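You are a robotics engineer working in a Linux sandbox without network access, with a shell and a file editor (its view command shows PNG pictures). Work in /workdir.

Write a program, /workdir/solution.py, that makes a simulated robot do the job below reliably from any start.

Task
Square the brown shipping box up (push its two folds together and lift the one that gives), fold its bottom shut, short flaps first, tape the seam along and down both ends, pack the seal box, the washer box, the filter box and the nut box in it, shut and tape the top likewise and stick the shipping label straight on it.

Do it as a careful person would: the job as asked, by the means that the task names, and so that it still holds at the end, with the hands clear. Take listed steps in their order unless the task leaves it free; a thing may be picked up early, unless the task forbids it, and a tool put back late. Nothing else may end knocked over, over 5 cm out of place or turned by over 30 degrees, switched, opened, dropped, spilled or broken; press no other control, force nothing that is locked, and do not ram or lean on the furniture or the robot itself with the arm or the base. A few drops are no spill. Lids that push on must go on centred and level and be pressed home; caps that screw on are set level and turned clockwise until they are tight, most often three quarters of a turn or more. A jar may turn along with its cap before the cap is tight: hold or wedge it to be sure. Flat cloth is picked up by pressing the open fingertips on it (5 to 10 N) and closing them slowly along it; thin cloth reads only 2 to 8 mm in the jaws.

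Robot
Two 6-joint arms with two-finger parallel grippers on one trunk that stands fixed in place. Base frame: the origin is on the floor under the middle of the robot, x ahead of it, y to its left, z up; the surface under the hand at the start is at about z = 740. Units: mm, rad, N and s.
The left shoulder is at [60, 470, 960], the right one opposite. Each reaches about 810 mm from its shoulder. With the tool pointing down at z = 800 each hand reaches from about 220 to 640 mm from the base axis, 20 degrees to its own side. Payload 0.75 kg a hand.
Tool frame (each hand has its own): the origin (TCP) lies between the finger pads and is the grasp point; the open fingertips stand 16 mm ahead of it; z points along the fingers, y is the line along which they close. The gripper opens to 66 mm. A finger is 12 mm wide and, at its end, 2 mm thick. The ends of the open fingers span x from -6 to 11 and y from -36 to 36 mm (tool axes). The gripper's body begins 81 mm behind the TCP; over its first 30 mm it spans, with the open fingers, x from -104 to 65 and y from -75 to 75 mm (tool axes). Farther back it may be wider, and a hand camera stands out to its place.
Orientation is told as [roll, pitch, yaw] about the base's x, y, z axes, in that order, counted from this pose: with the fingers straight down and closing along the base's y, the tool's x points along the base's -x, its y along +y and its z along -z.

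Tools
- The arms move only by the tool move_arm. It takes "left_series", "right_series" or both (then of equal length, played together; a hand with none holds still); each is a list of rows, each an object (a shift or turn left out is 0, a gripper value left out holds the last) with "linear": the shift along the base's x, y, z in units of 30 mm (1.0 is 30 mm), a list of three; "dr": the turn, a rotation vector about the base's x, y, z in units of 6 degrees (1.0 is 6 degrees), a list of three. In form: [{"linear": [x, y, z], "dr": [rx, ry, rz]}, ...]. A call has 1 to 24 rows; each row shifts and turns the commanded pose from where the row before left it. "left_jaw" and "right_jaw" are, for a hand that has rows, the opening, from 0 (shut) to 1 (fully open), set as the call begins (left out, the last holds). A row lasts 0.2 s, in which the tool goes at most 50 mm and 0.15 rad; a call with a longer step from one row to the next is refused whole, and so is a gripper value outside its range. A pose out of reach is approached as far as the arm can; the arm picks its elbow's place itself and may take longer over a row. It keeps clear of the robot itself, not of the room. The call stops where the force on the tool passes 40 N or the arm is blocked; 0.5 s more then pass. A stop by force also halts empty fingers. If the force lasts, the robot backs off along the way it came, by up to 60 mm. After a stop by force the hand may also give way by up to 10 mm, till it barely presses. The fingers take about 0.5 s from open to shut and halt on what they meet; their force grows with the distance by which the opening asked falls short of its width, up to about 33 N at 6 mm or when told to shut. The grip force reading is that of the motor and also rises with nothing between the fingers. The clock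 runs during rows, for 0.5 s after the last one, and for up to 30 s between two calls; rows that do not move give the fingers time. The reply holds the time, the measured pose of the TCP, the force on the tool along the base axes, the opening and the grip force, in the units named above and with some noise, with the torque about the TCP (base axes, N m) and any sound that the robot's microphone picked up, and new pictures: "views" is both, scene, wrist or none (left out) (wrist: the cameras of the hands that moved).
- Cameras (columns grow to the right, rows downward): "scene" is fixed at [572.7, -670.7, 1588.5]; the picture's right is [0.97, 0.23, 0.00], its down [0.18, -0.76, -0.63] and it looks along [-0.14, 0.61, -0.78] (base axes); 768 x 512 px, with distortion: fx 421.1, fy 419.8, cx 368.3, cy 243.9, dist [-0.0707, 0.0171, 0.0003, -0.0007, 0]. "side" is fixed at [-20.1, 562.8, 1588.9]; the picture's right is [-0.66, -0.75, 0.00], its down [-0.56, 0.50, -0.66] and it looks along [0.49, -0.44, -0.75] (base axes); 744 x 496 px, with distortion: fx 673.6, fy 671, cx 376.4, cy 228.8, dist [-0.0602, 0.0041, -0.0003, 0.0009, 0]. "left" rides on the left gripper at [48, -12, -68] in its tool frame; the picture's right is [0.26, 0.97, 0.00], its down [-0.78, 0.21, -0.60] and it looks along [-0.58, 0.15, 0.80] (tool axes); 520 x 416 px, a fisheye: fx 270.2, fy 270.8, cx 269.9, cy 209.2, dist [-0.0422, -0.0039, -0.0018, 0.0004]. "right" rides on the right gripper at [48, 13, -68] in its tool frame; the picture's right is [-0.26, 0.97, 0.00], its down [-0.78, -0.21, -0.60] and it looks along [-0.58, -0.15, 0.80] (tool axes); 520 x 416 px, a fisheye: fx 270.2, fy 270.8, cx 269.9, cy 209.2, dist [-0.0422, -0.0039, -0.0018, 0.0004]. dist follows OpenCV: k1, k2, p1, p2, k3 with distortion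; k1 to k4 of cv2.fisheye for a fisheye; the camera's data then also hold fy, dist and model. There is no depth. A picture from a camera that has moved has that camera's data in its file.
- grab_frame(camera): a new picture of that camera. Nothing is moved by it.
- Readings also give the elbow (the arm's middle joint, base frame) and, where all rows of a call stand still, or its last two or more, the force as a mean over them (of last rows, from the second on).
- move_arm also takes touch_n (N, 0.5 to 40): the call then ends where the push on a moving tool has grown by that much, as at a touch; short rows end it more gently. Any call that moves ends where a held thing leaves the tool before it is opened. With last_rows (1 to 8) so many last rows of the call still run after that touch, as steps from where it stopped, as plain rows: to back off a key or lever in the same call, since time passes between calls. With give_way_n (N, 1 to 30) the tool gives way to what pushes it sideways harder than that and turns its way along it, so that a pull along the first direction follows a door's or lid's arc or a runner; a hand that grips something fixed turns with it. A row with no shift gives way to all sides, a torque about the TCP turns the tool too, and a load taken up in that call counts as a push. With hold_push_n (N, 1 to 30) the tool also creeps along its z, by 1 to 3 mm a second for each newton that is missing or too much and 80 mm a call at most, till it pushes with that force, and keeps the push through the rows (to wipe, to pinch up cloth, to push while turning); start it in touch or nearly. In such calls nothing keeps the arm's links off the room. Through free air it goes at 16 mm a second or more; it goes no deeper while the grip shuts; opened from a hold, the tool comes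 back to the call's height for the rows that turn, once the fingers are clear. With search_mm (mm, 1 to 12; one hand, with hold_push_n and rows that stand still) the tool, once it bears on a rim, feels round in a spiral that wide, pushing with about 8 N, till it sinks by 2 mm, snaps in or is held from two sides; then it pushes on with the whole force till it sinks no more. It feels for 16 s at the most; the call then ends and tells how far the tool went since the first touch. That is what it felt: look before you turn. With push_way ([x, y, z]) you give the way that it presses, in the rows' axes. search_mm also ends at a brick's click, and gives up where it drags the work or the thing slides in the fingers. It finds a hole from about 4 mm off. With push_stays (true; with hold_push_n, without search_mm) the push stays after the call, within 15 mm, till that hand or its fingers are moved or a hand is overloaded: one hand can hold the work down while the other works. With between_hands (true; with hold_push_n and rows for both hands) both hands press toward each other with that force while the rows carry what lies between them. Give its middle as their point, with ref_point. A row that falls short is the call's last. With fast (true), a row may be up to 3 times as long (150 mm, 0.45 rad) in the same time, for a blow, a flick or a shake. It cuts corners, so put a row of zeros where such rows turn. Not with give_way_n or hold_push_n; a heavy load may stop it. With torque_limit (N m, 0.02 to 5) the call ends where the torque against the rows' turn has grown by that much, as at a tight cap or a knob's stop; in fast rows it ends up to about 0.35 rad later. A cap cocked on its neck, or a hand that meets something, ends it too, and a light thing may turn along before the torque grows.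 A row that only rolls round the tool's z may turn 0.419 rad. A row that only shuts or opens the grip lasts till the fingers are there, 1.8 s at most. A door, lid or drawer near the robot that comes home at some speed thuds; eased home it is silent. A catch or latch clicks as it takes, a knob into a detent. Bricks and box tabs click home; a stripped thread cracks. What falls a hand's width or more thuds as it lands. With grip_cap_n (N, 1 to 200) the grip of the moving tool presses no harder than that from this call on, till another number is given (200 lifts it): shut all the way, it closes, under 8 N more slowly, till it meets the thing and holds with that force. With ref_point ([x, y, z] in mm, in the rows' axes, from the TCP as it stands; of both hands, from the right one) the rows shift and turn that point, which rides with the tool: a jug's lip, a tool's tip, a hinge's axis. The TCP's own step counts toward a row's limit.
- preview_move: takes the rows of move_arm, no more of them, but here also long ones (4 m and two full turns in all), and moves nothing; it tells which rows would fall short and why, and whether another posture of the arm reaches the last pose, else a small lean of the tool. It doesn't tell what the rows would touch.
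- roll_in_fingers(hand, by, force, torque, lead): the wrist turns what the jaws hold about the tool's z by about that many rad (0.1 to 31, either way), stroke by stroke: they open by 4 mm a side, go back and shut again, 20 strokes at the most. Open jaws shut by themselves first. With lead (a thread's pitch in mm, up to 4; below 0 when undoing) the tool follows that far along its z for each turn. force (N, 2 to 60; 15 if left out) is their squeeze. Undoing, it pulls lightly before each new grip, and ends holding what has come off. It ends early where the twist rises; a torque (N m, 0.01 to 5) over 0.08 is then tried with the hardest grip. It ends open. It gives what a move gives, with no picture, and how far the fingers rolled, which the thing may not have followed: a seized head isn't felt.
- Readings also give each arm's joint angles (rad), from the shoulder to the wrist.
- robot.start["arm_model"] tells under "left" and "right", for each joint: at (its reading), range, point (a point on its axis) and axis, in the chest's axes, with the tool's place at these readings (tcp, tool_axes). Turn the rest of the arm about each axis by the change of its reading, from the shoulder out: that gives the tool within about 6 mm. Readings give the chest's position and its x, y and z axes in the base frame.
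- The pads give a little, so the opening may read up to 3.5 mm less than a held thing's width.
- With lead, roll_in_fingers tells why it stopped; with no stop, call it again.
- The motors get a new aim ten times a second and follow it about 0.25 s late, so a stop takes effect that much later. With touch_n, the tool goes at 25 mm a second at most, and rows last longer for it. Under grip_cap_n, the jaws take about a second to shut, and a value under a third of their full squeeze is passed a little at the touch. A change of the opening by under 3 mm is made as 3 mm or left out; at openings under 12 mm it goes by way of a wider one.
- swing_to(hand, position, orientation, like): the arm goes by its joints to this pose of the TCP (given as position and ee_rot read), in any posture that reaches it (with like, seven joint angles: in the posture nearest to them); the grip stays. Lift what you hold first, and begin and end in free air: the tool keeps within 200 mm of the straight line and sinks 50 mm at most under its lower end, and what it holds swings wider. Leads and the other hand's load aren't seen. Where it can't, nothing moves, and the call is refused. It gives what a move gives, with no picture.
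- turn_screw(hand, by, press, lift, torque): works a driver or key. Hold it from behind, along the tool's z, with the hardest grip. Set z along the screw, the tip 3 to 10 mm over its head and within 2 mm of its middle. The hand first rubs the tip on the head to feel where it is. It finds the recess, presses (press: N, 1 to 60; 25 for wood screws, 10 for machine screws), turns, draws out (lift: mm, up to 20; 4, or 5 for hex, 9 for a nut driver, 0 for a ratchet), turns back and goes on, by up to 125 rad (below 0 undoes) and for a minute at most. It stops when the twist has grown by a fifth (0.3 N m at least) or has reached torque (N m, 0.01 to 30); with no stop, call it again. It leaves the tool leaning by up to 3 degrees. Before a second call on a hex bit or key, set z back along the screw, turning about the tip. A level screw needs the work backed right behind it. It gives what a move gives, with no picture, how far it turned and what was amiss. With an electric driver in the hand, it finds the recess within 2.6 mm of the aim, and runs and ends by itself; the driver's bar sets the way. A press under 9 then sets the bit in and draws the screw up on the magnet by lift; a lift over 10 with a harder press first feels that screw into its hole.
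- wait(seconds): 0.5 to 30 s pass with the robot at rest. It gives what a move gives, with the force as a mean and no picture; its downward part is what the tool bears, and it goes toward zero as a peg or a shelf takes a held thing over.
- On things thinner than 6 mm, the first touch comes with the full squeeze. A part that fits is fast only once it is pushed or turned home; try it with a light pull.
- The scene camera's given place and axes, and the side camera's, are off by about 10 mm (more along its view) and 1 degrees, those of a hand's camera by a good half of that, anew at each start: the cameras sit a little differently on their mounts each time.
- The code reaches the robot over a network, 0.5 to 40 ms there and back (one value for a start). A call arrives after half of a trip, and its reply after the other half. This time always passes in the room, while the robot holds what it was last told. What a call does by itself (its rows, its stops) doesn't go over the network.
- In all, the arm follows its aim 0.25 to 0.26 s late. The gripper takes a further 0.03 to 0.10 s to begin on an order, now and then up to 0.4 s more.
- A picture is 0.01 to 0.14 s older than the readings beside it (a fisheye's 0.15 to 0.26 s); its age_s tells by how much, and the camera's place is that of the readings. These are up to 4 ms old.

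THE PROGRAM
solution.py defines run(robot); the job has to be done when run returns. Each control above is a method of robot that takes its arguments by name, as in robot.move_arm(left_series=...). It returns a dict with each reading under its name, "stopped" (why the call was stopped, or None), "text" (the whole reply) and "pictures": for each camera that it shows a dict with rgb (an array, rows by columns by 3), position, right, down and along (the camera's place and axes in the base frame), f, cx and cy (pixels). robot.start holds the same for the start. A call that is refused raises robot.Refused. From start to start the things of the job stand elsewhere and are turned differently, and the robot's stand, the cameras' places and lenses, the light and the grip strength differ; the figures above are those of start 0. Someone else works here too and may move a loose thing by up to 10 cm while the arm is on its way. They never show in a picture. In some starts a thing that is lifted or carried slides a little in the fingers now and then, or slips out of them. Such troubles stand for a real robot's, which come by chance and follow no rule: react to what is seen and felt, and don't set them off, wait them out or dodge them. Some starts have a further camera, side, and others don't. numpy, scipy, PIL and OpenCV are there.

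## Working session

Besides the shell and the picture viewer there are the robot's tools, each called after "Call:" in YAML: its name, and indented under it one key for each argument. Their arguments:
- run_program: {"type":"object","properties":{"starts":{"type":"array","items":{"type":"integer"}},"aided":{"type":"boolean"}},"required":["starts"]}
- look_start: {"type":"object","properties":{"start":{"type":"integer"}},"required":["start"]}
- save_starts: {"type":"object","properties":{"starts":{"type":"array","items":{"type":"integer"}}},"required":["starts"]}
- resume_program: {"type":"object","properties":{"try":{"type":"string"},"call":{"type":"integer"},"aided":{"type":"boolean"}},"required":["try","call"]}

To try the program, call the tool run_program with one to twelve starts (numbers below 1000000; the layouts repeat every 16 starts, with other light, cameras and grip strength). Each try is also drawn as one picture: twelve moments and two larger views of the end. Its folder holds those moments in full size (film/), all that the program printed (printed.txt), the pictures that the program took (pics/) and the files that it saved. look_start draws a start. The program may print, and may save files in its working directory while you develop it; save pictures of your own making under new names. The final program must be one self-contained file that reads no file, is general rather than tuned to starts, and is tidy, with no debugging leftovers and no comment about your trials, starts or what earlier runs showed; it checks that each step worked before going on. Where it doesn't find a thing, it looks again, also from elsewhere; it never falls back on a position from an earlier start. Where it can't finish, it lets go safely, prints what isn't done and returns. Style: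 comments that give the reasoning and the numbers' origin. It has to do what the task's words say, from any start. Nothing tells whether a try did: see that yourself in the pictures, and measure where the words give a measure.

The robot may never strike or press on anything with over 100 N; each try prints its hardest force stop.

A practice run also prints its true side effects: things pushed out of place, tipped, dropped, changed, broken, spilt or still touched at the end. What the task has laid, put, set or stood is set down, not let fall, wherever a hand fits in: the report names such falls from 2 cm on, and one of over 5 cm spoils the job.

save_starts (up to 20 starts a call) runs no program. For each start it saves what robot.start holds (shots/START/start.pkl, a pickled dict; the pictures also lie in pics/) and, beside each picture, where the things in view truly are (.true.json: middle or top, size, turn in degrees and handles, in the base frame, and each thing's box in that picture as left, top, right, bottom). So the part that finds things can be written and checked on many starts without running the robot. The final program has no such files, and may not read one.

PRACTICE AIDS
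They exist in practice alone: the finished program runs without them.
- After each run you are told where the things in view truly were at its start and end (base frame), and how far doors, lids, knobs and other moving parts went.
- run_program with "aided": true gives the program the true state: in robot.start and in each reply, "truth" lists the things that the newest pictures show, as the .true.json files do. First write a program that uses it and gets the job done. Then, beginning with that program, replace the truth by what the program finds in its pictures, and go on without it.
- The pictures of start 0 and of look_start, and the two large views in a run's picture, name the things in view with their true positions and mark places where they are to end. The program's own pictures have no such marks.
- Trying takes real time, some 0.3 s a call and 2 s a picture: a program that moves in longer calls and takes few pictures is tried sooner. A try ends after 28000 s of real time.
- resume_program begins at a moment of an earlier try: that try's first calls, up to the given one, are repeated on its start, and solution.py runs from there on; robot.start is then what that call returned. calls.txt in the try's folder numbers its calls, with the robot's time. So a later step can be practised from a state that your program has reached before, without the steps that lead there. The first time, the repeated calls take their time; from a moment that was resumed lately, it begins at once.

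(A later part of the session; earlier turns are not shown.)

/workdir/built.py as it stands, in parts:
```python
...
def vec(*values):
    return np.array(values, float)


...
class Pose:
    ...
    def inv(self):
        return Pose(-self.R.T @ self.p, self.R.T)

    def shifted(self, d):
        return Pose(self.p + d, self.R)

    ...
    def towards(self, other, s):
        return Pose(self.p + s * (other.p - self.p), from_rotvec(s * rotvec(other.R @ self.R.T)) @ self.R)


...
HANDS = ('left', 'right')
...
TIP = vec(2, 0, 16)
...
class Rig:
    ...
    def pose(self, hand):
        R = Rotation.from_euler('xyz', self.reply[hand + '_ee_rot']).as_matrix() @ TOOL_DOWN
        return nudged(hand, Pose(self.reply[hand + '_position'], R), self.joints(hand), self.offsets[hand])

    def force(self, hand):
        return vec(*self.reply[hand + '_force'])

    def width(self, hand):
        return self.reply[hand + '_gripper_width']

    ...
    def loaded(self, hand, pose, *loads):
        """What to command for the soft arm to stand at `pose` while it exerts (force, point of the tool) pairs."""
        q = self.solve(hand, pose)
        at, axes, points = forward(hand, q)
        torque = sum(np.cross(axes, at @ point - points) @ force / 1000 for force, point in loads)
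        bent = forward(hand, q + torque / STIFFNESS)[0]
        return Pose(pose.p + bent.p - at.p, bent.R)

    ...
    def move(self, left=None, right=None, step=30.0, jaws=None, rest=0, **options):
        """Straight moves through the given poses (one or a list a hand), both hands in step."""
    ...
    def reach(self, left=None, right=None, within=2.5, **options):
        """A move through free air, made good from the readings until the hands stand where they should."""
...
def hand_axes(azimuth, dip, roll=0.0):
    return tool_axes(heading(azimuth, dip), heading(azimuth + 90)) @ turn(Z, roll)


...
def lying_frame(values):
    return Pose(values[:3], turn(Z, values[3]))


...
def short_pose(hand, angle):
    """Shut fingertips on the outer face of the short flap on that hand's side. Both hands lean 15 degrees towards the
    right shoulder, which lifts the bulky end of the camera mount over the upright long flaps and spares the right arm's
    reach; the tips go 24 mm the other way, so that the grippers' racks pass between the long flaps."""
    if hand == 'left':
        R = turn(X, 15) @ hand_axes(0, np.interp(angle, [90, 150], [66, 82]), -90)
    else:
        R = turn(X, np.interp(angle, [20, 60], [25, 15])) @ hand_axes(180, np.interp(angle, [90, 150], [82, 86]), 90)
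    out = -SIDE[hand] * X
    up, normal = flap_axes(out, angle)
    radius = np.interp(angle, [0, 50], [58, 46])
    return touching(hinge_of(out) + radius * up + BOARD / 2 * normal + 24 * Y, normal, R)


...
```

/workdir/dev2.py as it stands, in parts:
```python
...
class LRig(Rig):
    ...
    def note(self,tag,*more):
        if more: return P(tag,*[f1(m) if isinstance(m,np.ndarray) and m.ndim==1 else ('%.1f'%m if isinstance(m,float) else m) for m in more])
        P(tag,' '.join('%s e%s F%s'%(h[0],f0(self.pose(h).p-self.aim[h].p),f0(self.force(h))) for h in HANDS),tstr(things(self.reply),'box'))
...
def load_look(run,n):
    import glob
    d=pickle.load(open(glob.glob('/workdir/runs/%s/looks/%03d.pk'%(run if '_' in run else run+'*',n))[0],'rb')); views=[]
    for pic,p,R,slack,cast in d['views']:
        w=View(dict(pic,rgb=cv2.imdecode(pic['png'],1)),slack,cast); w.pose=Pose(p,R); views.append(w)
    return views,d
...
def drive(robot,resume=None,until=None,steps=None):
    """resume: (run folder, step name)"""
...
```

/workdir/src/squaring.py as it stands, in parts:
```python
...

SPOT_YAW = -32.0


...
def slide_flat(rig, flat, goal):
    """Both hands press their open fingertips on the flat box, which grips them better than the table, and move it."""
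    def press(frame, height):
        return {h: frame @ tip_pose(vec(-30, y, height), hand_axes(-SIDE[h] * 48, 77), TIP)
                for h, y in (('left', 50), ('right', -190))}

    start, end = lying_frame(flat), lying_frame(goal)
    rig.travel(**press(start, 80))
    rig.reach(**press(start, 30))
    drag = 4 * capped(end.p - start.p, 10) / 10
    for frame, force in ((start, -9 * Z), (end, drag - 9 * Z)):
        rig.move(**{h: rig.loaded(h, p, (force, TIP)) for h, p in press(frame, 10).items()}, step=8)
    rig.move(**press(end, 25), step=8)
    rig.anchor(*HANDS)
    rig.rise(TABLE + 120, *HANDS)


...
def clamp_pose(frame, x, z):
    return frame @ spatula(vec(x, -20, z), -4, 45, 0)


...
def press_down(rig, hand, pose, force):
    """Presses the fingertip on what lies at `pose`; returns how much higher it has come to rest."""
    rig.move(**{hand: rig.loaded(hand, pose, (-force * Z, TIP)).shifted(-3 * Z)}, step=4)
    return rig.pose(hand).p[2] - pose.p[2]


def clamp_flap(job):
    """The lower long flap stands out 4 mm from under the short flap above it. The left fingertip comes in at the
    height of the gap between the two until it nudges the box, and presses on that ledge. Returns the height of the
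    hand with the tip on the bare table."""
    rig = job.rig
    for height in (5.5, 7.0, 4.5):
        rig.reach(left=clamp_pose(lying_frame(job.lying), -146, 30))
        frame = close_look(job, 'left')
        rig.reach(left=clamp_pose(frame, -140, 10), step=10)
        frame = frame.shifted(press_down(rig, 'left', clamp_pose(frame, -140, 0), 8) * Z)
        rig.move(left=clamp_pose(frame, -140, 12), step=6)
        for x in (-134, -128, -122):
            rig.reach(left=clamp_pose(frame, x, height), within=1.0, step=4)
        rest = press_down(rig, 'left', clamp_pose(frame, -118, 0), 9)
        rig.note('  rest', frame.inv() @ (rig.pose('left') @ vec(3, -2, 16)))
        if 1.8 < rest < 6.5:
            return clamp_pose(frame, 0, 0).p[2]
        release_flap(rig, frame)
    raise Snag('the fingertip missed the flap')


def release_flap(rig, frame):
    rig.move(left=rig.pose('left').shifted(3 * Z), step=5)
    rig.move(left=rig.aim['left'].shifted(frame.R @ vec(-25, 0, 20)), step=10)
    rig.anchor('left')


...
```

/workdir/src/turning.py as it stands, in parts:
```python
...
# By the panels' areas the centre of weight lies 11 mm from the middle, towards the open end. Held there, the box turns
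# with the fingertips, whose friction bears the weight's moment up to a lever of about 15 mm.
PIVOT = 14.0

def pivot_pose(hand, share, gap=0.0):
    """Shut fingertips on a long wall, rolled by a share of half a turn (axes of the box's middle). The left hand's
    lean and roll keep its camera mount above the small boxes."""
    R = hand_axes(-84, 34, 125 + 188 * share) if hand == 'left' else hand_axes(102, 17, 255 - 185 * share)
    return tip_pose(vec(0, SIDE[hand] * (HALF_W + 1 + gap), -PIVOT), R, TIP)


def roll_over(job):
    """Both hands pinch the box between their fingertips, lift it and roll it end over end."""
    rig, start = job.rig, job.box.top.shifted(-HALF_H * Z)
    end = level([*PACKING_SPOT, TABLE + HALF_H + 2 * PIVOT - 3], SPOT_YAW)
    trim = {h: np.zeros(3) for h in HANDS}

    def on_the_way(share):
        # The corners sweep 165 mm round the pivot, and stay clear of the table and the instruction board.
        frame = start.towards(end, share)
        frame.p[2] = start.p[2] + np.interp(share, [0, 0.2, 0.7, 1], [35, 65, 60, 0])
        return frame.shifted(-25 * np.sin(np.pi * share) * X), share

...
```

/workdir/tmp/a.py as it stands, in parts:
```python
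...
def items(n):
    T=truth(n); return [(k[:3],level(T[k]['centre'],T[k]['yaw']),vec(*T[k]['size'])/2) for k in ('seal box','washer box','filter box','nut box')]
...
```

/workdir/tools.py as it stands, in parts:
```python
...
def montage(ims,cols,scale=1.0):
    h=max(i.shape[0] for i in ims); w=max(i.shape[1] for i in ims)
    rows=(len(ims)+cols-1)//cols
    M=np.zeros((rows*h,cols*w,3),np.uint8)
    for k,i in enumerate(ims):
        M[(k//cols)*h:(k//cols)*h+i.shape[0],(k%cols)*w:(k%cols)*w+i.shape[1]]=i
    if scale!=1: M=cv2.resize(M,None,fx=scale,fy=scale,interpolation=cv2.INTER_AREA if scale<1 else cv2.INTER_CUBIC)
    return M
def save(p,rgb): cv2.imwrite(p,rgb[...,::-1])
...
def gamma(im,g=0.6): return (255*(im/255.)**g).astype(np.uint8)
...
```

```bash
cd /workdir && ./py - <<'E'
from dev2 import *
from tools import *
ims=[]
for n in (1,2,3):
    V,d=load_look('077_start15',n)
    for v in V: ims.append(cv2.resize(gamma(v.rgb,0.7),None,fx=.45,fy=.45))
save('tmp/v.png',montage(ims,6))
E
```

```text
(no output)
```

View /workdir/tmp/v.png

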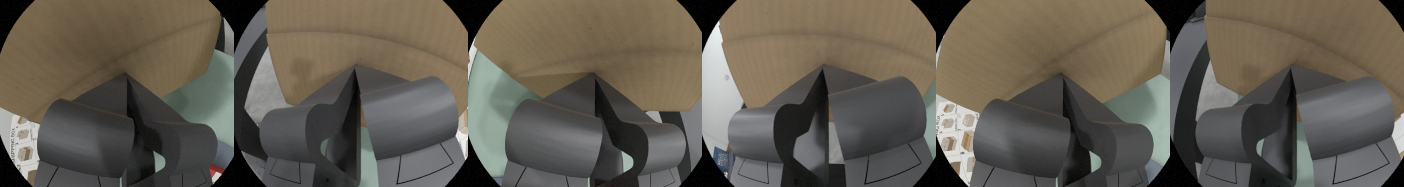

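```bash
cd /workdir && python3 - <<'E'
s=open('src/turning.py').read()
s=s.replace('''    R = hand_axes(-84, 34, 125 + 188 * share) if hand == 'left' else hand_axes(102, 17, 255 - 185 * share)
''','''    if hand == 'left':
        R = hand_axes(-84, 26 + 2 * share, 130 + 187 * share)
    else:
        R = hand_axes(102, 12 + 2.5 * share, 252 - 185 * share)
''').replace('''# with the fingertips, whose friction bears the weight's moment up to a lever of about 15 mm.
PIVOT = 14.0''','''# with the fingertips; a centimetre off, its weight would swing it round.
PIVOT = 12.0''').replace('''The left hand's
    lean and roll keep its camera mount above the small boxes."""''','''The hands lean
    just enough to keep the grippers above the table and the small boxes; leaning more, the tips lose their hold."""''').replace("TABLE + HALF_H + 2 * PIVOT - 3]","TABLE + HALF_H + 2 * PIVOT - 1]")
s=s.replace("frame = start.towards(end, share)\n","frame = Pose(start.towards(end, share).p, start.towards(end, min(1, 4 * share)).R)\n")
open('src/turning.py','w').write(s)
E
for r in 073 074; do for d in runs/${r}_*; do echo $d; grep -E "rest|lifted|  in |^deep|lying box q|STOP" $d/log.txt | head -9 | cut -c1-170; done; done | head -130
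```

```text
runs/073_start1
  see#8 the lying box q0.95 n248 [395 6 740 13 2] | [388 7 742] y-77.0 t0 c2 
   STOP ('slide_flat', 30) stopped in row 3 (right hand): the force on the tool passed its limit at 40 N (the reading {'left': '[-0 0 2]', 'right': '[5 3 -2]'}
  see#9 the lying box q0.97 n250 [397 6 740 14 2] | [390 7 742] y-76.0 t0 c2 
  see#10 the lying box q0.96 n259 [397 6 740 14 2] | [390 7 742] y-76.0 t0 c2 
  see#11 the lying box q0.95 n200 [468 40 740 2 2] | [461 41 742] y-88.0 t0 c2 
  rest [-124.3 -17.8 -0.2]
  rest [-120.5 -17.3 3.2]
   STOP ('lift_fold', 125) stopped in row 3 (right hand): the force on the tool passed its limit at 40 N (the reading {'right': '[-1 1 2]'}
  see#15 the lying box q0.96 n214 [493 36 740 -2 2] | [486 36 742] y-92.0 t0 c2 
runs/073_start10
  see#8 the lying box q0.97 n245 [428 37 740 1 2] | [427 35 742] y-90.0 t0 c2 
  see#9 the lying box q0.97 n262 [474 35 740 1 2] | [473 33 742] y-90.0 t0 c2 
  rest [-120.8 -21.3 2.3]
  in [-69.6 -257.2 1.8]
lifted 100 left 2.5 l e[6 -11 25] F[-1 1 22] r e[5 -1 -6] F[-4 -5 1] [] yNone tNone c100 
  see#12 the lying box q0.87 n84 [482 38 740 -0 50] | [] yNone tNone c50 
deep l e[7 -11 24] F[-2 0 20] r e[7 -8 -3] F[-12 -14 7] [] yNone tNone c135 
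  see#13 the lying box q0.84 n73 [483 39 740 0 93] | [483 37 742] y-90.0 t0 c93 
  see#14 the lying box q0.81 n99 [482 39 740 0 92] | [483 38 742] y-90.0 t0 c93 
runs/073_start15
  see#8 the lying box q0.96 n260 [487 -34 740 -16 2] | [489 -34 742] y-106.0 t0 c2 
   STOP ('slide_flat', 30) stopped in row 3 (right hand): the force on the tool passed its limit at 40 N (the reading {'left': '[-7 6 2]', 'right': '[4 2 -2]'}
  see#9 the lying box q0.96 n240 [487 -34 740 -15 2] | [490 -34 742] y-105.0 t0 c2 
  see#10 the lying box q0.96 n249 [487 -34 740 -15 2] | [490 -34 742] y-105.0 t0 c2 
  see#11 the lying box q0.97 n193 [484 -37 740 -6 2] | [486 -36 742] y-96.0 t0 c2 
  see#12 the lying box q0.96 n154 [483 -35 740 -3 2] | [486 -35 742] y-93.0 t0 c2 
  rest [-121.4 -21.9 2.8]
  in [-70.0 -257.3 1.9]
lifted 100 left 3.0 l e[8 -14 29] F[-3 5 19] r e[3 -2 -5] F[-5 -5 0] [494 -35 742] y-93.0 t0 c100 
runs/073_start2
  see#8 the lying box q0.94 n251 [434 -62 740 -3 2] | [431 -61 742] y-94.0 t0 c2 
  see#9 the lying box q0.94 n208 [469 -46 740 -1 2] | [466 -46 742] y-92.0 t0 c2 
  rest [-121.3 -19.7 2.6]
  in [-71.2 -256.5 2.6]
lifted 100 left 2.6 l e[9 -10 29] F[-2 2 20] r e[5 -2 -3] F[-4 -3 1] [475 -38 742] y-90.0 t0 c98 
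  see#12 the lying box q0.85 n105 [478 -36 740 -0 48] | [475 -38 742] y-90.0 t0 c48 
deep l e[9 -10 29] F[-1 2 20] r e[6 -7 -2] F[-6 -7 4] [475 -38 742] y-90.0 t0 c135 
  see#13 the lying box q0.86 n83 [479 -36 740 0 93] | [476 -37 742] y-90.0 t0 c93 
  see#14 the lying box q0.80 n151 [478 -36 740 0 92] | [476 -37 742] y-90.0 t0 c92 
runs/073_start3
  see#8 the lying box q0.96 n271 [448 43 740 -21 2] | [445 50 742] y-110.0 t0 c2 
  see#9 the lying box q0.97 n210 [472 46 740 -6 3] | [470 55 742] y-95.0 t0 c2 
  rest [-120.7 -19.9 2.9]
  in [-70.3 -257.5 1.8]
lifted 100 left 2.8 l e[8 -11 23] F[-3 5 22] r e[6 -1 -6] F[-5 -5 1] [480 53 742] y-95.0 t0 c101 
  see#12 the lying box q0.71 n66 [496 43 740 -6 51] | [480 53 742] y-95.0 t0 c50 
deep l e[9 -11 23] F[-1 3 21] r e[5 -6 -4] F[-12 -16 7] [482 55 742] y-94.0 t0 c135 
  see#13 the lying box q0.74 n78 [486 47 740 -5 93] | [483 56 742] y-94.0 t0 c93 
  see#14 the lying box q0.74 n91 [486 47 740 -5 93] | [483 56 742] y-94.0 t0 c93 
runs/073_start5
  see#8 the lying box q0.95 n212 [503 30 740 2 2] | [500 33 742] y-88.0 t0 c2 
  see#9 the lying box q0.93 n171 [484 30 740 2 2] | [481 33 742] y-88.0 t0 c2 
  rest [-125.1 -17.5 -0.1]
  rest [-124.3 -18.5 -0.1]
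  rest [-119.8 -20.5 3.2]
  in [-69.5 -257.8 1.7]
lifted 100 left 3.2 l e[11 -11 26] F[-3 3 18] r e[4 0 -6] F[-2 -4 0] [503 34 742] y-89.0 t0 c100 
  see#14 the lying box q0.90 n100 [507 31 740 1 52] | [503 34 742] y-89.0 t0 c52 
deep l e[11 -11 26] F[-0 1 15] r e[5 -7 -1] F[-10 -11 4] [503 34 742] y-89.0 t0 c135 
runs/073_start7
  see#8 the lying box q0.95 n273 [426 190 740 -16 2] | [420 195 742] y-105.0 t0 c2 
   STOP ('slide_flat', 30) stopped in row 3 (left hand): the force on the tool passed its limit at 40 N (the readings {'left': '[5 -2 -0]', 'right': '[-2 -7 2]'}
  see#9 the lying box q0.95 n268 [430 189 740 -15 2] | [424 194 742] y-104.0 t0 c2 
  see#10 the lying box q0.94 n267 [429 189 740 -15 2] | [424 194 742] y-104.0 t0 c2 
   STOP ('slide_flat', 30) stopped in row 3 (left hand): the force on the tool passed its limit at 40 N (the readings {'left': '[6 -2 1]', 'right': '[-2 -6 2]'}
  see#11 the lying box q0.95 n266 [432 188 740 -14 2] | [426 192 742] y-104.0 t0 c2 
  see#12 the lying box q0.94 n267 [432 188 740 -14 2] | [426 192 742] y-104.0 t0 c2 
  see#13 the lying box q0.94 n190 [472 127 740 -4 2] | [468 134 742] y-94.0 t0 c2 
  rest [-120.2 -19.3 2.9]
runs/073_start9
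  see#8 the lying box q0.94 n233 [443 28 740 10 2] | [447 26 742] y-81.0 t0 c2 
  see#9 the lying box q0.97 n226 [472 26 740 2 2] | [476 23 742] y-89.0 t0 c2 
  rest [-119.7 -19.4 2.8]
  in [-70.8 -258.5 1.8]
lifted 100 left 2.6 l e[14 -10 25] F[-1 4 17] r e[-8 14 4] F[-7 -4 6] [487 32 742] y-85.0 t0 c98 
  see#12 the lying box q0.74 n88 [484 35 740 6 48] | [488 31 742] y-85.0 t0 c48 
deep l e[14 -10 25] F[0 4 17] r e[7 -5 -1] F[-8 -9 3] [488 31 742] y-85.0 t0 c135 
  see#13 the lying box q0.80 n82 [485 38 740 6 94] | [488 32 742] y-84.0 t0 c93 
  see#14 the lying box q0.84 n158 [485 35 740 6 93] | [488 32 742] y-84.0 t0 c92 
runs/074_start1
  see#8 the lying box q0.97 n251 [395 5 740 13 2] | [388 7 742] y-77.0 t0 c2 
  see#9 the lying box q0.98 n249 [479 67 740 1 3] | [473 68 742] y-89.0 t0 c2 
  rest [-119.2 -21.2 2.5]
  in [-75.0 -257.1 1.8]
lifted 100 left 2.2 l e[10 -10 23] F[-2 2 20] r e[7 -1 -4] F[-6 -6 0] [484 72 742] y-88.0 t0 c99 
  see#12 the lying box q0.82 n97 [492 74 740 2 48] | [484 72 742] y-88.0 t0 c48 
deep l e[11 -10 23] F[-0 3 19] r e[7 -7 -1] F[-14 -18 8] [485 73 742] y-87.0 t0 c135 
  see#13 the lying box q0.86 n74 [492 75 740 3 93] | [486 75 742] y-87.0 t0 c93 
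  see#14 the lying box q0.10 n30 [615 -45 740 8 -3] | [407 172 874] y-60.0 t59 c88 ft=3
runs/074_start12
  see#8 the lying box q0.92 n260 [407 81 740 -18 2] | [402 85 742] y-107.0 t0 c2 
   STOP ('slide_flat', 30) stopped in row 3 (right hand): the force on the tool passed its limit  {'left': '[41 34 102 8 35 -36]', 'right': '[59 33 102 -12 32 34]'}
  see#9 the lying box q0.94 n262 [411 84 740 -17 2] | [406 88 742] y-107.0 t0 c2 
  see#10 the lying box q0.95 n264 [411 84 740 -17 2] | [406 88 742] y-107.0 t0 c2 
  see#11 the lying box q0.95 n230 [480 132 740 -5 2] | [474 136 742] y-94.0 t0 c2 
  rest [-118.3 -21.6 2.6]
  in [-73.7 -257.1 1.9]
lifted 100 left 2.4 l e[8 -11 19] F[-5 4 21] r e[6 -0 -7] F[-4 -7 0] [482 136 742] y-92.0 t0 c101 
  see#14 the lying box q0.76 n84 [489 133 740 -3 50] | [482 135 742] y-92.0 t0 c51 
runs/074_start15
  see#8 the lying box q0.97 n263 [486 -34 740 -16 2] | [489 -34 742] y-106.0 t0 c2 
  see#9 the lying box q0.95 n167 [482 -29 740 -4 2] | [485 -29 742] y-94.0 t0 c2 
  rest [-120.7 -22.0 2.8]
  in [-75.8 -257.1 1.8]
lifted 100 left 3.0 l e[10 -13 29] F[-1 3 17] r e[5 -2 -5] F[-5 -5 0] [495 -25 742] y-92.0 t0 c98 
  see#12 the lying box q0.89 n96 [493 -22 740 -2 48] | [496 -25 742] y-92.0 t0 c48 
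deep l e[10 -13 29] F[-1 2 17] r e[5 -7 -3] F[-10 -12 6] [496 -25 742] y-92.0 t0 c135 
  see#13 the lying box q0.82 n73 [494 -21 740 -2 93] | [497 -23 742] y-92.0 t0 c93 
  see#14 the lying box q0.76 n94 [493 -22 740 -2 92] | [497 -23 742] y-92.0 t0 c93 
runs/074_start2
  see#8 the lying box q0.93 n247 [434 -62 740 -4 2] | [431 -61 742] y-94.0 t0 c2 
   STOP ('slide_flat', 30) stopped in row 3 (right hand): the force on the tool passed its limit  {'left': '[55 53 63 -2 51 4]', 'right': '[32 25 118 5 25 -20]'}
  see#9 the lying box q0.96 n264 [438 -60 740 -3 2] | [435 -60 742] y-93.0 t0 c2 
  see#10 the lying box q0.95 n241 [438 -60 740 -3 2] | [435 -60 742] y-93.0 t0 c2 
   STOP ('slide_flat', 30) stopped in row 3 (right hand): the force on the tool passed its limit  {'left': '[54 52 65 -2 51 4]', 'right': '[32 25 118 6 26 -21]'}
  see#11 the lying box q0.96 n259 [443 -57 740 -3 2] | [440 -57 742] y-93.0 t0 c2 
  see#12 the lying box q0.97 n244 [443 -57 740 -3 2] | [440 -57 742] y-93.0 t0 c2 
   STOP ('slide_flat', 30) stopped in row 3 (right hand): the force on the tool passed its limit  {'left': '[54 53 64 -2 51 3]', 'right': '[32 26 117 6 26 -21]'}
  see#13 the lying box q0.96 n256 [446 -56 740 -3 2] | [443 -56 742] y-93.0 t0 c2 
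runs/074_start5
  see#8 the lying box q0.95 n210 [502 30 740 2 2] | [500 33 742] y-88.0 t0 c2 
  see#9 the lying box q0.95 n173 [481 32 740 1 2] | [479 35 742] y-88.0 t0 c2 
  rest [-120.7 -19.9 2.4]
  in [-74.5 -258.1 2.3]
lifted 100 left 2.3 l e[7 -10 25] F[-3 6 22] r e[5 -2 -5] F[-4 -6 -1] [486 36 742] y-88.0 t0 c100 
  see#12 the lying box q0.90 n111 [489 36 740 2 48] | [486 35 742] y-88.0 t0 c50 
deep l e[9 -9 25] F[-3 3 21] r e[8 -8 -2] F[-13 -15 8] [488 38 742] y-87.0 t0 c135 
  see#13 the lying box q0.77 n79 [492 38 740 3 93] | [490 40 742] y-87.0 t0 c93 
  see#14 the lying box q0.19 n39 [580 233 740 -14 60] | [420 134 872] y-63.0 t61 c85 ft=2
```

```bash
cd /workdir && python3 - <<'E'
s=open('src/squaring.py').read()
s=s.replace("rest = press_down(rig, 'left', clamp_pose(frame, -118, 0), 9)","rest = press_down(rig, 'left', clamp_pose(frame, CX, 0), CF)")
s=s.replace("SPOT_YAW = -32.0","SPOT_YAW = -32.0\nCX, CF = -118, 9")
s=s.replace('''    rig.move(left=rig.pose('left').shifted(3 * Z), step=5)
    rig.move(left=rig.aim['left'].shifted(frame.R @ vec(-25, 0, 20)), step=10)
''','''    rig.note('release w', rig.width('left'))
    rig.move(left=rig.pose('left').shifted(3 * Z), step=5)
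    rig.note('eased w%.1f' % rig.width('left'))
    rig.move(left=rig.aim['left'].shifted(frame.R @ vec(-8, 0, 4)), jaws={'left': 14}, step=4)
    rig.note('opened')
    rig.move(left=rig.aim['left'].shifted(frame.R @ vec(-25, 0, 15)), step=10)
    rig.note('gone')
''')
s=s.replace('''        rig.reach(left=clamp_pose(lying_frame(job.lying), -146, 30))
''','''        rig.reach(left=clamp_pose(lying_frame(job.lying), -146, 30), jaws={'left': 0})
''')
s=s.replace('''    for frame, force in ((start, -9 * Z), (end, drag - 9 * Z)):
        rig.move(**{h: rig.loaded(h, p, (force, TIP)) for h, p in press(frame, 10).items()}, step=8)
''','''    for frame, force in ((start, -5 * Z), (end, drag - 5 * Z)):
        rig.move(**{h: rig.loaded(h, p, (force, TIP)) for h, p in press(frame, 12).items()}, step=8)
        rig.note('slide', *[frame.inv() @ (rig.pose(h) @ TIP) for h in HANDS], *[rig.force(h) for h in HANDS])
''')
open('src/squaring.py','w').write(s)
E
cat > solution.py <<'E'
import sys,os
sys.path.insert(0,'/workdir')
from dev2 import *
import squaring
def run(robot):
    s=int(os.getcwd().split('start')[-1])
    if s in (2,6,8,15): squaring.CX,squaring.CF=-119.5,2
    drive(robot,until='stand_up')
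E
```

```text
(no output)
```

Call:
run_program:
  starts: [1,2,5,6,8,12]
  aided: true

```text
start 1: the program ran to its end; ended at 164 s after 108 calls; force stops 0; side effects: none; picture: runs/083_start1/film.png
truly, at the start (base frame, mm): brown shipping box middle [388.0, 7.0, 742.0], turned -77.0 degrees; seal box middle [445.0, 306.0, 764.0], turned -10.0 degrees; brown shipping box inside top [344.0, -4.0, 818.0], turned -77.0 degrees; washer box middle [465.0, 404.0, 766.0], turned -15.0 degrees; filter box middle [572.0, 279.0, 763.0], turned -13.0 degrees; nut box middle [593.0, 377.0, 765.0], turned -9.0 degrees; shipping label middle [464.0, -464.0, 821.0], turned -89.0 degrees; order board middle [514.0, 342.0, 743.0], turned -102.0 degrees; brown shipping box front bottom flap middle [301.0, -14.0, 742.0], turned to 0.0 degrees (shut 90.0, open 0.0); brown shipping box back bottom flap middle [336.0, -160.0, 751.0], turned to 0.0 degrees (shut 90.0, open 0.0); brown shipping box left bottom flap middle [297.0, 21.0, 748.0], turned to 0.0 degrees (shut 90.0, open 0.0); brown shipping box back wall middle [422.0, -139.0, 751.0], turned to 178.0 degrees (shut 90.0, open 0.0); brown shipping box left wall middle [380.0, 41.0, 748.0], turned to 2.0 degrees (shut 90.0, open 0.0); brown shipping box left top flap middle [462.0, 60.0, 748.0], turned to 0.0 degrees (shut 90.0, open 0.0); brown shipping box front top flap middle [474.0, 27.0, 742.0], turned to 0.0 degrees (shut 90.0, open 0.0); brown shipping box back top flap middle [509.0, -119.0, 751.0], turned to 0.0 degrees (shut 90.0, open 0.0)
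truly, at the end (base frame, mm): brown shipping box middle [487.0, 73.0, 742.0], turned -88.0 degrees; seal box middle [445.0, 306.0, 764.0], turned -10.0 degrees; washer box middle [465.0, 404.0, 766.0], turned -15.0 degrees; filter box middle [572.0, 279.0, 763.0], turned -13.0 degrees; nut box middle [593.0, 377.0, 765.0], turned -9.0 degrees; shipping label middle [464.0, -464.0, 821.0], turned -89.0 degrees; brown shipping box back bottom flap middle [398.0, 76.0, 895.0], turned to 0.4 degrees (shut 90.0, open 0.0); brown shipping box back wall middle [486.0, 80.0, 895.0], turned to 87.4 degrees (shut 90.0, open 0.0); brown shipping box left bottom flap middle [397.0, 185.0, 819.0], turned to -0.1 degrees (shut 90.0, open 0.0); brown shipping box left wall middle [482.0, 188.0, 819.0], turned to 92.6 degrees (shut 90.0, open 0.0); brown shipping box right bottom flap middle [406.0, -38.0, 819.0], turned to 1.2 degrees (shut 90.0, open 0.0); brown shipping box back top flap middle [575.0, 83.0, 895.0], turned to -0.0 degrees (shut 90.0, open 0.0); brown shipping box right wall middle [491.0, -36.0, 819.0], turned to 92.6 degrees (shut 90.0, open 0.0); brown shipping box left top flap middle [567.0, 191.0, 818.0], turned to 0.0 degrees (shut 90.0, open 0.0); brown shipping box front bottom flap middle [398.0, 69.0, 742.0], turned to -0.1 degrees (shut 90.0, open 0.0); red tape gun middle [421.0, -330.0, 775.0], turned 1.0 degrees
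truly, parts that move: brown shipping box front bottom flap turns from 90 (shut) to 0 (open) degrees: 0 at the start, -2.1 to 0.1 on the way, -0.1 at the end; brown shipping box back bottom flap turns from 90 (shut) to 0 (open) degrees: 0 at the start, 0 to 0.4 on the way, 0.4 at the end; brown shipping box left bottom flap turns from 90 (shut) to 0 (open) degrees: 0 at the start, -0.1 to 0.3 on the way, -0.1 at the end; brown shipping box back wall turns from 90 (shut) to 0 (open) degrees: 178 at the start, 45 to 178 on the way, 87.4 at the end; brown shipping box left wall turns from 90 (shut) to 0 (open) degrees: 2 at the start, 2 to 99.7 on the way, 92.6 at the end; brown shipping box left top flap turns from 90 (shut) to 0 (open) degrees: 0 at the start, 0 to 0 on the way, 0 at the end; brown shipping box front top flap turns from 90 (shut) to 0 (open) degrees: 0 at the start, 0 to 0.2 on the way, 0.1 at the end; brown shipping box back top flap turns from 90 (shut) to 0 (open) degrees: 0 at the start, -0.1 to 0 on the way, -0 at the end

start 2: the program ran to its end; ended at 166 s after 112 calls; force stops 0; side effects: none; picture: runs/083_start2/film.png
truly, at the start (base frame, mm): brown shipping box middle [431.0, -61.0, 742.0], turned -94.0 degrees; seal box middle [535.0, 318.0, 764.0], turned -86.0 degrees; brown shipping box inside top [387.0, -59.0, 818.0], turned -94.0 degrees; washer box middle [635.0, 322.0, 766.0], turned -91.0 degrees; filter box middle [539.0, 188.0, 763.0], turned -89.0 degrees; nut box middle [639.0, 192.0, 765.0], turned -85.0 degrees; shipping label middle [487.0, -555.0, 821.0], turned -87.0 degrees; brown shipping box back wall middle [421.0, -211.0, 751.0], turned to 178.0 degrees (shut 90.0, open 0.0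); brown shipping box back bottom flap middle [333.0, -205.0, 751.0], turned to 0.0 degrees (shut 90.0, open 0.0); brown shipping box front bottom flap middle [343.0, -56.0, 742.0], turned to 0.0 degrees (shut 90.0, open 0.0); brown shipping box back top flap middle [510.0, -217.0, 751.0], turned to 0.0 degrees (shut 90.0, open 0.0); brown shipping box left wall middle [433.0, -26.0, 748.0], turned to 2.0 degrees (shut 90.0, open 0.0); brown shipping box left bottom flap middle [349.0, -21.0, 748.0], turned to 0.0 degrees (shut 90.0, open 0.0); wiping cloth middle [474.0, 590.0, 766.0], its own corners [[575.0, 555.0, 742.0], [476.0, 585.0, 741.0], [346.0, 660.0, 741.0], [471.0, 551.0, 781.0]], 17% lying open; brown shipping box front top flap middle [520.0, -67.0, 742.0], turned to 0.0 degrees (shut 90.0, open 0.0); brown shipping box left top flap middle [518.0, -32.0, 748.0], turned to 0.0 degrees (shut 90.0, open 0.0)
truly, at the end (base frame, mm): brown shipping box middle [485.0, -10.0, 742.0], turned -86.0 degrees; seal box middle [535.0, 320.0, 764.0], turned -86.0 degrees; brown shipping box inside top [441.0, -13.0, 819.0], turned -86.0 degrees; washer box middle [635.0, 323.0, 766.0], turned -91.0 degrees; filter box middle [539.0, 190.0, 763.0], turned -89.0 degrees; nut box middle [639.0, 193.0, 765.0], turned -85.0 degrees; shipping label middle [487.0, -555.0, 821.0], turned -87.0 degrees; brown shipping box back bottom flap middle [396.0, -9.0, 895.0], turned to 0.2 degrees (shut 90.0, open 0.0); brown shipping box back wall middle [485.0, -3.0, 895.0], turned to 87.5 degrees (shut 90.0, open 0.0); brown shipping box left bottom flap middle [393.0, 99.0, 819.0], turned to 0.2 degrees (shut 90.0, open 0.0); brown shipping box left wall middle [478.0,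 105.0, 819.0], turned to 92.5 degrees (shut 90.0, open 0.0); brown shipping box right bottom flap middle [408.0, -123.0, 819.0], turned to 1.0 degrees (shut 90.0, open 0.0); brown shipping box back top flap middle [574.0, 3.0, 895.0], turned to 0.0 degrees (shut 90.0, open 0.0); brown shipping box left top flap middle [563.0, 110.0, 819.0], turned to 1.1 degrees (shut 90.0, open 0.0); brown shipping box right wall middle [493.0, -118.0, 819.0], turned to 92.5 degrees (shut 90.0, open 0.0); brown shipping box front bottom flap middle [397.0, -16.0, 742.0], turned to -0.1 degrees (shut 90.0, open 0.0)
truly, parts that move: brown shipping box back wall turns from 90 (shut) to 0 (open) degrees: 178 at the start, 45 to 178 on the way, 87.5 at the end; brown shipping box back bottom flap turns from 90 (shut) to 0 (open) degrees: 0 at the start, 0 to 0.2 on the way, 0.2 at the end; brown shipping box front bottom flap turns from 90 (shut) to 0 (open) degrees: 0 at the start, -2.3 to 0.9 on the way, -0.1 at the end; brown shipping box back top flap turns from 90 (shut) to 0 (open) degrees: 0 at the start, 0 to 0 on the way, 0 at the end; brown shipping box left wall turns from 90 (shut) to 0 (open) degrees: 2 at the start, 2 to 135 on the way, 92.5 at the end; brown shipping box left bottom flap turns from 90 (shut) to 0 (open) degrees: 0 at the start, 0 to 0.4 on the way, 0.2 at the end; brown shipping box front top flap turns from 90 (shut) to 0 (open) degrees: 0 at the start, 0 to 1 on the way, 1 at the end; brown shipping box left top flap turns from 90 (shut) to 0 (open) degrees: 0 at the start, 0 to 1.1 on the way, 1.1 at the end

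start 5: the program ran to its end; ended at 171 s after 116 calls; force stops 0; side effects: none; picture: runs/083_start5/film.png
truly, at the start (base frame, mm): brown shipping box middle [500.0, 33.0, 742.0], turned -88.0 degrees; seal box middle [603.0, 293.0, 764.0], turned 103.0 degrees; brown shipping box inside top [455.0, 32.0, 818.0], turned -88.0 degrees; washer box middle [504.0, 275.0, 766.0], turned 98.0 degrees; filter box middle [578.0, 421.0, 763.0], turned 100.0 degrees; nut box middle [480.0, 403.0, 765.0], turned 104.0 degrees; shipping label middle [486.0, -518.0, 821.0], turned -92.0 degrees; brown shipping box back bottom flap middle [416.0, -119.0, 751.0], turned to 0.0 degrees (shut 90.0, open 0.0); brown shipping box front bottom flap middle [411.0, 30.0, 742.0], turned to 0.0 degrees (shut 90.0, open 0.0); brown shipping box right bottom flap middle [421.0, -154.0, 744.0], turned to -0.0 degrees (shut 90.0, open 0.0); brown shipping box left bottom flap middle [414.0, 66.0, 748.0], turned to 0.0 degrees (shut 90.0, open 0.0); brown shipping box back wall middle [505.0, -116.0, 751.0], turned to 178.0 degrees (shut 90.0, open 0.0); order board middle [542.0, 343.0, 743.0], turned 11.0 degrees; brown shipping box right wall middle [506.0, -152.0, 744.0], turned to 2.0 degrees (shut 90.0, open 0.0); brown shipping box left wall middle [499.0, 69.0, 748.0], turned to 2.0 degrees (shut 90.0, open 0.0); brown shipping box back top flap middle [594.0, -113.0, 751.0], turned to 0.0 degrees (shut 90.0, open 0.0)
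truly, at the end (base frame, mm): brown shipping box middle [485.0, 137.0, 867.0], turned -94.0 degrees; seal box middle [645.0, 323.0, 764.0], turned 113.0 degrees; brown shipping box inside top [561.0, 131.0, 914.0], turned -94.0 degrees; washer box middle [535.0, 321.0, 766.0], turned 102.0 degrees; filter box middle [600.0, 445.0, 763.0], turned 110.0 degrees; nut box middle [506.0, 410.0, 765.0], turned 114.0 degrees; shipping label middle [486.0, -518.0, 821.0], turned -92.0 degrees; brown shipping box front bottom flap middle [482.0, 136.0, 956.0], turned to -1.3 degrees (shut 90.0, open 0.0); brown shipping box right bottom flap middle [552.0, 20.0, 954.0], turned to 0.8 degrees (shut 90.0, open 0.0); brown shipping box left bottom flap middle [567.0, 242.0, 955.0], turned to 0.1 degrees (shut 90.0, open 0.0); brown shipping box back bottom flap middle [637.0, 125.0, 961.0], turned to -1.4 degrees (shut 90.0, open 0.0); brown shipping box right wall middle [555.0, 20.0, 869.0], turned to 89.7 degrees (shut 90.0, open 0.0); brown shipping box left wall middle [570.0, 243.0, 870.0], turned to 89.7 degrees (shut 90.0, open 0.0); brown shipping box front top flap middle [489.0, 137.0, 778.0], turned to 1.3 degrees (shut 90.0, open 0.0); brown shipping box back wall middle [639.0, 126.0, 872.0], turned to 90.3 degrees (shut 90.0, open 0.0); brown shipping box right top flap middle [557.0, 20.0, 784.0], turned to -0.0 degrees (shut 90.0, open 0.0)
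truly, parts that move: brown shipping box back bottom flap turns from 90 (shut) to 0 (open) degrees: 0 at the start, -1.4 to 0.4 on the way, -1.4 at the end; brown shipping box front bottom flap turns from 90 (shut) to 0 (open) degrees: 0 at the start, -3.5 to 1.1 on the way, -1.3 at the end; brown shipping box right bottom flap turns from 90 (shut) to 0 (open) degrees: -0 at the start, -0 to 0.9 on the way, 0.8 at the end; brown shipping box left bottom flap turns from 90 (shut) to 0 (open) degrees: 0 at the start, 0 to 0.3 on the way, 0.1 at the end; brown shipping box back wall turns from 90 (shut) to 0 (open) degrees: 178 at the start, 45 to 178 on the way, 90.3 at the end; brown shipping box right wall turns from 90 (shut) to 0 (open) degrees: 2 at the start, 2 to 135 on the way, 89.7 at the end; brown shipping box left wall turns from 90 (shut) to 0 (open) degrees: 2 at the start, 2 to 100.4 on the way, 89.7 at the end; brown shipping box back top flap turns from 90 (shut) to 0 (open) degrees: 0 at the start, 0 to 0 on the way, 0 at the end

start 6: the program ran to its end; ended at 175 s after 107 calls; force stops 0; side effects: none; picture: runs/083_start6/film.png
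truly, at the start (base frame, mm): brown shipping box middle [422.0, 221.0, 742.0], turned -107.0 degrees; seal box middle [540.0, 552.0, 764.0], turned -175.0 degrees; brown shipping box inside top [379.0, 234.0, 818.0], turned -107.0 degrees; washer box middle [544.0, 452.0, 766.0], turned 180.0 degrees; filter box middle [410.0, 546.0, 763.0], turned -178.0 degrees; nut box middle [415.0, 446.0, 765.0], turned -174.0 degrees; shipping label middle [475.0, -368.0, 821.0], turned -90.0 degrees; brown shipping box back wall middle [377.0, 78.0, 751.0], turned to 178.0 degrees (shut 90.0, open 0.0); brown shipping box right bottom flap middle [286.0, 69.0, 744.0], turned to -0.0 degrees (shut 90.0, open 0.0); brown shipping box back bottom flap middle [292.0, 104.0, 751.0], turned to 0.0 degrees (shut 90.0, open 0.0); brown shipping box back top flap middle [462.0, 52.0, 751.0], turned to 0.0 degrees (shut 90.0, open 0.0); brown shipping box front bottom flap middle [337.0, 247.0, 742.0], turned to 0.0 degrees (shut 90.0, open 0.0); brown shipping box front top flap middle [506.0, 195.0, 742.0], turned to 0.0 degrees (shut 90.0, open 0.0); red tape gun middle [436.0, -233.0, 775.0], turned 0.0 degrees; brown shipping box left wall middle [432.0, 255.0, 748.0], turned to 2.0 degrees (shut 90.0, open 0.0); brown shipping box left bottom flap middle [351.0, 280.0, 748.0], turned to 0.0 degrees (shut 90.0, open 0.0)
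truly, at the end (base frame, mm): brown shipping box middle [486.0, 163.0, 742.0], turned -92.0 degrees; seal box middle [540.0, 552.0, 764.0], turned -175.0 degrees; brown shipping box inside top [441.0, 165.0, 819.0], turned -92.0 degrees; washer box middle [544.0, 452.0, 766.0], turned 180.0 degrees; filter box middle [410.0, 546.0, 763.0], turned -178.0 degrees; nut box middle [415.0, 446.0, 765.0], turned -174.0 degrees; shipping label middle [475.0, -368.0, 821.0], turned -90.0 degrees; brown shipping box back bottom flap middle [397.0, 172.0, 895.0], turned to 0.4 degrees (shut 90.0, open 0.0); brown shipping box back wall middle [486.0, 169.0, 895.0], turned to 87.8 degrees (shut 90.0, open 0.0); brown shipping box left bottom flap middle [404.0, 281.0, 819.0], turned to -1.0 degrees (shut 90.0, open 0.0); brown shipping box left wall middle [489.0, 278.0, 819.0], turned to 92.2 degrees (shut 90.0, open 0.0); brown shipping box right bottom flap middle [398.0, 58.0, 818.0], turned to 1.3 degrees (shut 90.0, open 0.0); brown shipping box right wall middle [483.0, 54.0, 819.0], turned to 92.2 degrees (shut 90.0, open 0.0); brown shipping box back top flap middle [575.0, 167.0, 895.0], turned to -0.0 degrees (shut 90.0, open 0.0); brown shipping box front bottom flap middle [397.0, 166.0, 742.0], turned to -0.0 degrees (shut 90.0, open 0.0); red tape gun middle [436.0, -233.0, 775.0], turned 0.0 degrees
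truly, parts that move: brown shipping box back wall turns from 90 (shut) to 0 (open) degrees: 178 at the start, 45 to 178 on the way, 87.8 at the end; brown shipping box right bottom flap turns from 90 (shut) to 0 (open) degrees: -0 at the start, -0 to 1.5 on the way, 1.3 at the end; brown shipping box back bottom flap turns from 90 (shut) to 0 (open) degrees: 0 at the start, 0 to 0.4 on the way, 0.4 at the end; brown shipping box back top flap turns from 90 (shut) to 0 (open) degrees: 0 at the start, 0 to 0 on the way, -0 at the end; brown shipping box front bottom flap turns from 90 (shut) to 0 (open) degrees: 0 at the start, -1.4 to 0.1 on the way, -0 at the end; brown shipping box front top flap turns from 90 (shut) to 0 (open) degrees: 0 at the start, 0 to 0.3 on the way, 0.2 at the end; brown shipping box left wall turns from 90 (shut) to 0 (open) degrees: 2 at the start, 2 to 98.8 on the way, 92.2 at the end; brown shipping box left bottom flap turns from 90 (shut) to 0 (open) degrees: 0 at the start, -1.1 to 0.3 on the way, -1 at the end

start 8: the program ran to its end; ended at 160 s after 102 calls; force stops 0; side effects: none; picture: runs/083_start8/film.png
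truly, at the start (base frame, mm): brown shipping box middle [499.0, 9.0, 742.0], turned -95.0 degrees; seal box middle [633.0, 361.0, 764.0], turned 133.0 degrees; brown shipping box inside top [455.0, 12.0, 818.0], turned -95.0 degrees; washer box middle [557.0, 296.0, 766.0], turned 128.0 degrees; filter box middle [548.0, 460.0, 763.0], turned 130.0 degrees; nut box middle [472.0, 394.0, 765.0], turned 134.0 degrees; shipping label middle [543.0, -457.0, 821.0], turned -87.0 degrees; brown shipping box back bottom flap middle [398.0, -133.0, 751.0], turned to 0.0 degrees (shut 90.0, open 0.0); brown shipping box front bottom flap middle [411.0, 16.0, 742.0], turned to 0.0 degrees (shut 90.0, open 0.0); brown shipping box left bottom flap middle [417.0, 51.0, 748.0], turned to 0.0 degrees (shut 90.0, open 0.0); brown shipping box right bottom flap middle [399.0, -169.0, 744.0], turned to -0.0 degrees (shut 90.0, open 0.0); brown shipping box back wall middle [487.0, -141.0, 751.0], turned to 178.0 degrees (shut 90.0, open 0.0); brown shipping box left wall middle [502.0, 44.0, 748.0], turned to 2.0 degrees (shut 90.0, open 0.0); brown shipping box right wall middle [484.0, -176.0, 744.0], turned to 2.0 degrees (shut 90.0, open 0.0); brown shipping box back top flap middle [575.0, -148.0, 751.0], turned to 0.0 degrees (shut 90.0, open 0.0); brown shipping box front top flap middle [588.0, 1.0, 742.0], turned to 0.0 degrees (shut 90.0, open 0.0)
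truly, at the end (base frame, mm): brown shipping box middle [497.0, 85.0, 742.0], turned -87.0 degrees; seal box middle [633.0, 363.0, 764.0], turned 133.0 degrees; brown shipping box inside top [453.0, 82.0, 819.0], turned -87.0 degrees; washer box middle [558.0, 298.0, 766.0], turned 128.0 degrees; filter box middle [548.0, 461.0, 763.0], turned 130.0 degrees; nut box middle [472.0, 396.0, 765.0], turned 134.0 degrees; shipping label middle [543.0, -457.0, 821.0], turned -87.0 degrees; brown shipping box back bottom flap middle [408.0, 86.0, 895.0], turned to 0.3 degrees (shut 90.0, open 0.0); brown shipping box back wall middle [497.0, 91.0, 895.0], turned to 87.6 degrees (shut 90.0, open 0.0); brown shipping box left bottom flap middle [406.0, 195.0, 819.0], turned to -0.3 degrees (shut 90.0, open 0.0); brown shipping box left wall middle [491.0, 200.0, 819.0], turned to 92.4 degrees (shut 90.0, open 0.0); brown shipping box right bottom flap middle [419.0, -28.0, 819.0], turned to 0.9 degrees (shut 90.0, open 0.0); brown shipping box back top flap middle [586.0, 97.0, 895.0], turned to -0.1 degrees (shut 90.0, open 0.0); brown shipping box right wall middle [504.0, -23.0, 819.0], turned to 92.4 degrees (shut 90.0, open 0.0); brown shipping box left top flap middle [575.0, 204.0, 819.0], turned to 1.4 degrees (shut 90.0, open 0.0); brown shipping box front bottom flap middle [409.0, 80.0, 742.0], turned to -0.0 degrees (shut 90.0, open 0.0)
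truly, parts that move: brown shipping box back bottom flap turns from 90 (shut) to 0 (open) degrees: 0 at the start, 0 to 0.4 on the way, 0.3 at the end; brown shipping box front bottom flap turns from 90 (shut) to 0 (open) degrees: 0 at the start, -1.7 to 0.6 on the way, -0 at the end; brown shipping box left bottom flap turns from 90 (shut) to 0 (open) degrees: 0 at the start, -0.3 to 0.3 on the way, -0.3 at the end; brown shipping box right bottom flap turns from 90 (shut) to 0 (open) degrees: -0 at the start, -0 to 1.6 on the way, 0.9 at the end; brown shipping box back wall turns from 90 (shut) to 0 (open) degrees: 178 at the start, 45 to 178 on the way, 87.6 at the end; brown shipping box left wall turns from 90 (shut) to 0 (open) degrees: 2 at the start, 2 to 96 on the way, 92.4 at the end; brown shipping box right wall turns from 90 (shut) to 0 (open) degrees: 2 at the start, 2 to 135 on the way, 92.4 at the end; brown shipping box back top flap turns from 90 (shut) to 0 (open) degrees: 0 at the start, -0.1 to 0 on the way, -0.1 at the end

start 12: the program ran to its end; ended at 176 s after 116 calls; force stops 1, the hardest at 40 N; side effects: ct carton front bottom is still touched; picture: runs/083_start12/film.png
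truly, at the start (base frame, mm): brown shipping box middle [402.0, 85.0, 742.0], turned -107.0 degrees; seal box middle [556.0, 424.0, 764.0], turned -174.0 degrees; brown shipping box inside top [359.0, 98.0, 818.0], turned -107.0 degrees; washer box middle [564.0, 324.0, 766.0], turned -179.0 degrees; filter box middle [427.0, 415.0, 763.0], turned -177.0 degrees; nut box middle [434.0, 315.0, 765.0], turned -173.0 degrees; shipping label middle [450.0, -400.0, 821.0], turned -90.0 degrees; brown shipping box back wall middle [359.0, -58.0, 751.0], turned to 178.0 degrees (shut 90.0, open 0.0); brown shipping box back bottom flap middle [274.0, -32.0, 751.0], turned to 0.0 degrees (shut 90.0, open 0.0); brown shipping box back top flap middle [444.0, -84.0, 751.0], turned to 0.0 degrees (shut 90.0, open 0.0); brown shipping box front bottom flap middle [317.0, 111.0, 742.0], turned to 0.0 degrees (shut 90.0, open 0.0); brown shipping box left wall middle [412.0, 119.0, 748.0], turned to 2.0 degrees (shut 90.0, open 0.0); brown shipping box front top flap middle [487.0, 60.0, 742.0], turned to 0.0 degrees (shut 90.0, open 0.0); brown shipping box left bottom flap middle [331.0, 143.0, 748.0], turned to 0.0 degrees (shut 90.0, open 0.0); brown shipping box left top flap middle [493.0, 94.0, 748.0], turned to 0.0 degrees (shut 90.0, open 0.0); red tape gun middle [410.0, -265.0, 775.0], turned 0.0 degrees
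truly, at the end (base frame, mm): brown shipping box middle [278.0, 238.0, 1056.0], turned -34.0 degrees; seal box middle [557.0, 424.0, 764.0], turned -174.0 degrees; brown shipping box inside top [330.0, 264.0, 1123.0], turned -34.0 degrees; washer box middle [564.0, 325.0, 766.0], turned -179.0 degrees; filter box middle [427.0, 415.0, 763.0], turned -177.0 degrees; nut box middle [311.0, 253.0, 759.0], turned -136.0 degrees; shipping label middle [450.0, -400.0, 821.0], turned -90.0 degrees; brown shipping box front bottom flap middle [283.0, 187.0, 1129.0], turned to -3.7 degrees (shut 90.0, open 0.0); brown shipping box back bottom flap middle [412.0, 267.0, 1170.0], turned to -0.9 degrees (shut 90.0, open 0.0); brown shipping box right bottom flap middle [432.0, 173.0, 1102.0], turned to 1.3 degrees (shut 90.0, open 0.0); brown shipping box left bottom flap middle [263.0, 286.0, 1191.0], turned to 1.3 degrees (shut 90.0, open 0.0); brown shipping box back wall middle [405.0, 315.0, 1096.0], turned to 106.3 degrees (shut 90.0, open 0.0); brown shipping box right wall middle [426.0, 219.0, 1031.0], turned to 73.7 degrees (shut 90.0, open 0.0); brown shipping box left wall middle [256.0, 333.0, 1121.0], turned to 73.7 degrees (shut 90.0, open 0.0); brown shipping box front top flap middle [261.0, 274.0, 979.0], turned to -24.6 degrees (shut 90.0, open 0.0); brown shipping box right top flap middle [420.0, 266.0, 960.0], turned to -0.0 degrees (shut 90.0, open 0.0)
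truly, parts that move: brown shipping box back wall turns from 90 (shut) to 0 (open) degrees: 178 at the start, 45 to 178 on the way, 106.3 at the end; brown shipping box back bottom flap turns from 90 (shut) to 0 (open) degrees: 0 at the start, -1 to 0.4 on the way, -0.9 at the end; brown shipping box back top flap turns from 90 (shut) to 0 (open) degrees: 0 at the start, 0 to 0 on the way, 0 at the end; brown shipping box front bottom flap turns from 90 (shut) to 0 (open) degrees: 0 at the start, -3.8 to 1.2 on the way, -3.7 at the end; brown shipping box left wall turns from 90 (shut) to 0 (open) degrees: 2 at the start, 2 to 101 on the way, 73.7 at the end; brown shipping box front top flap turns from 90 (shut) to 0 (open) degrees: 0 at the start, -26.8 to 1.3 on the way, -24.6 at the end; brown shipping box left bottom flap turns from 90 (shut) to 0 (open) degrees: 0 at the start, -0.4 to 2.8 on the way, 1.3 at the end; brown shipping box left top flap turns from 90 (shut) to 0 (open) degrees: 0 at the start, 0 to 0 on the way, 0 at the end
```

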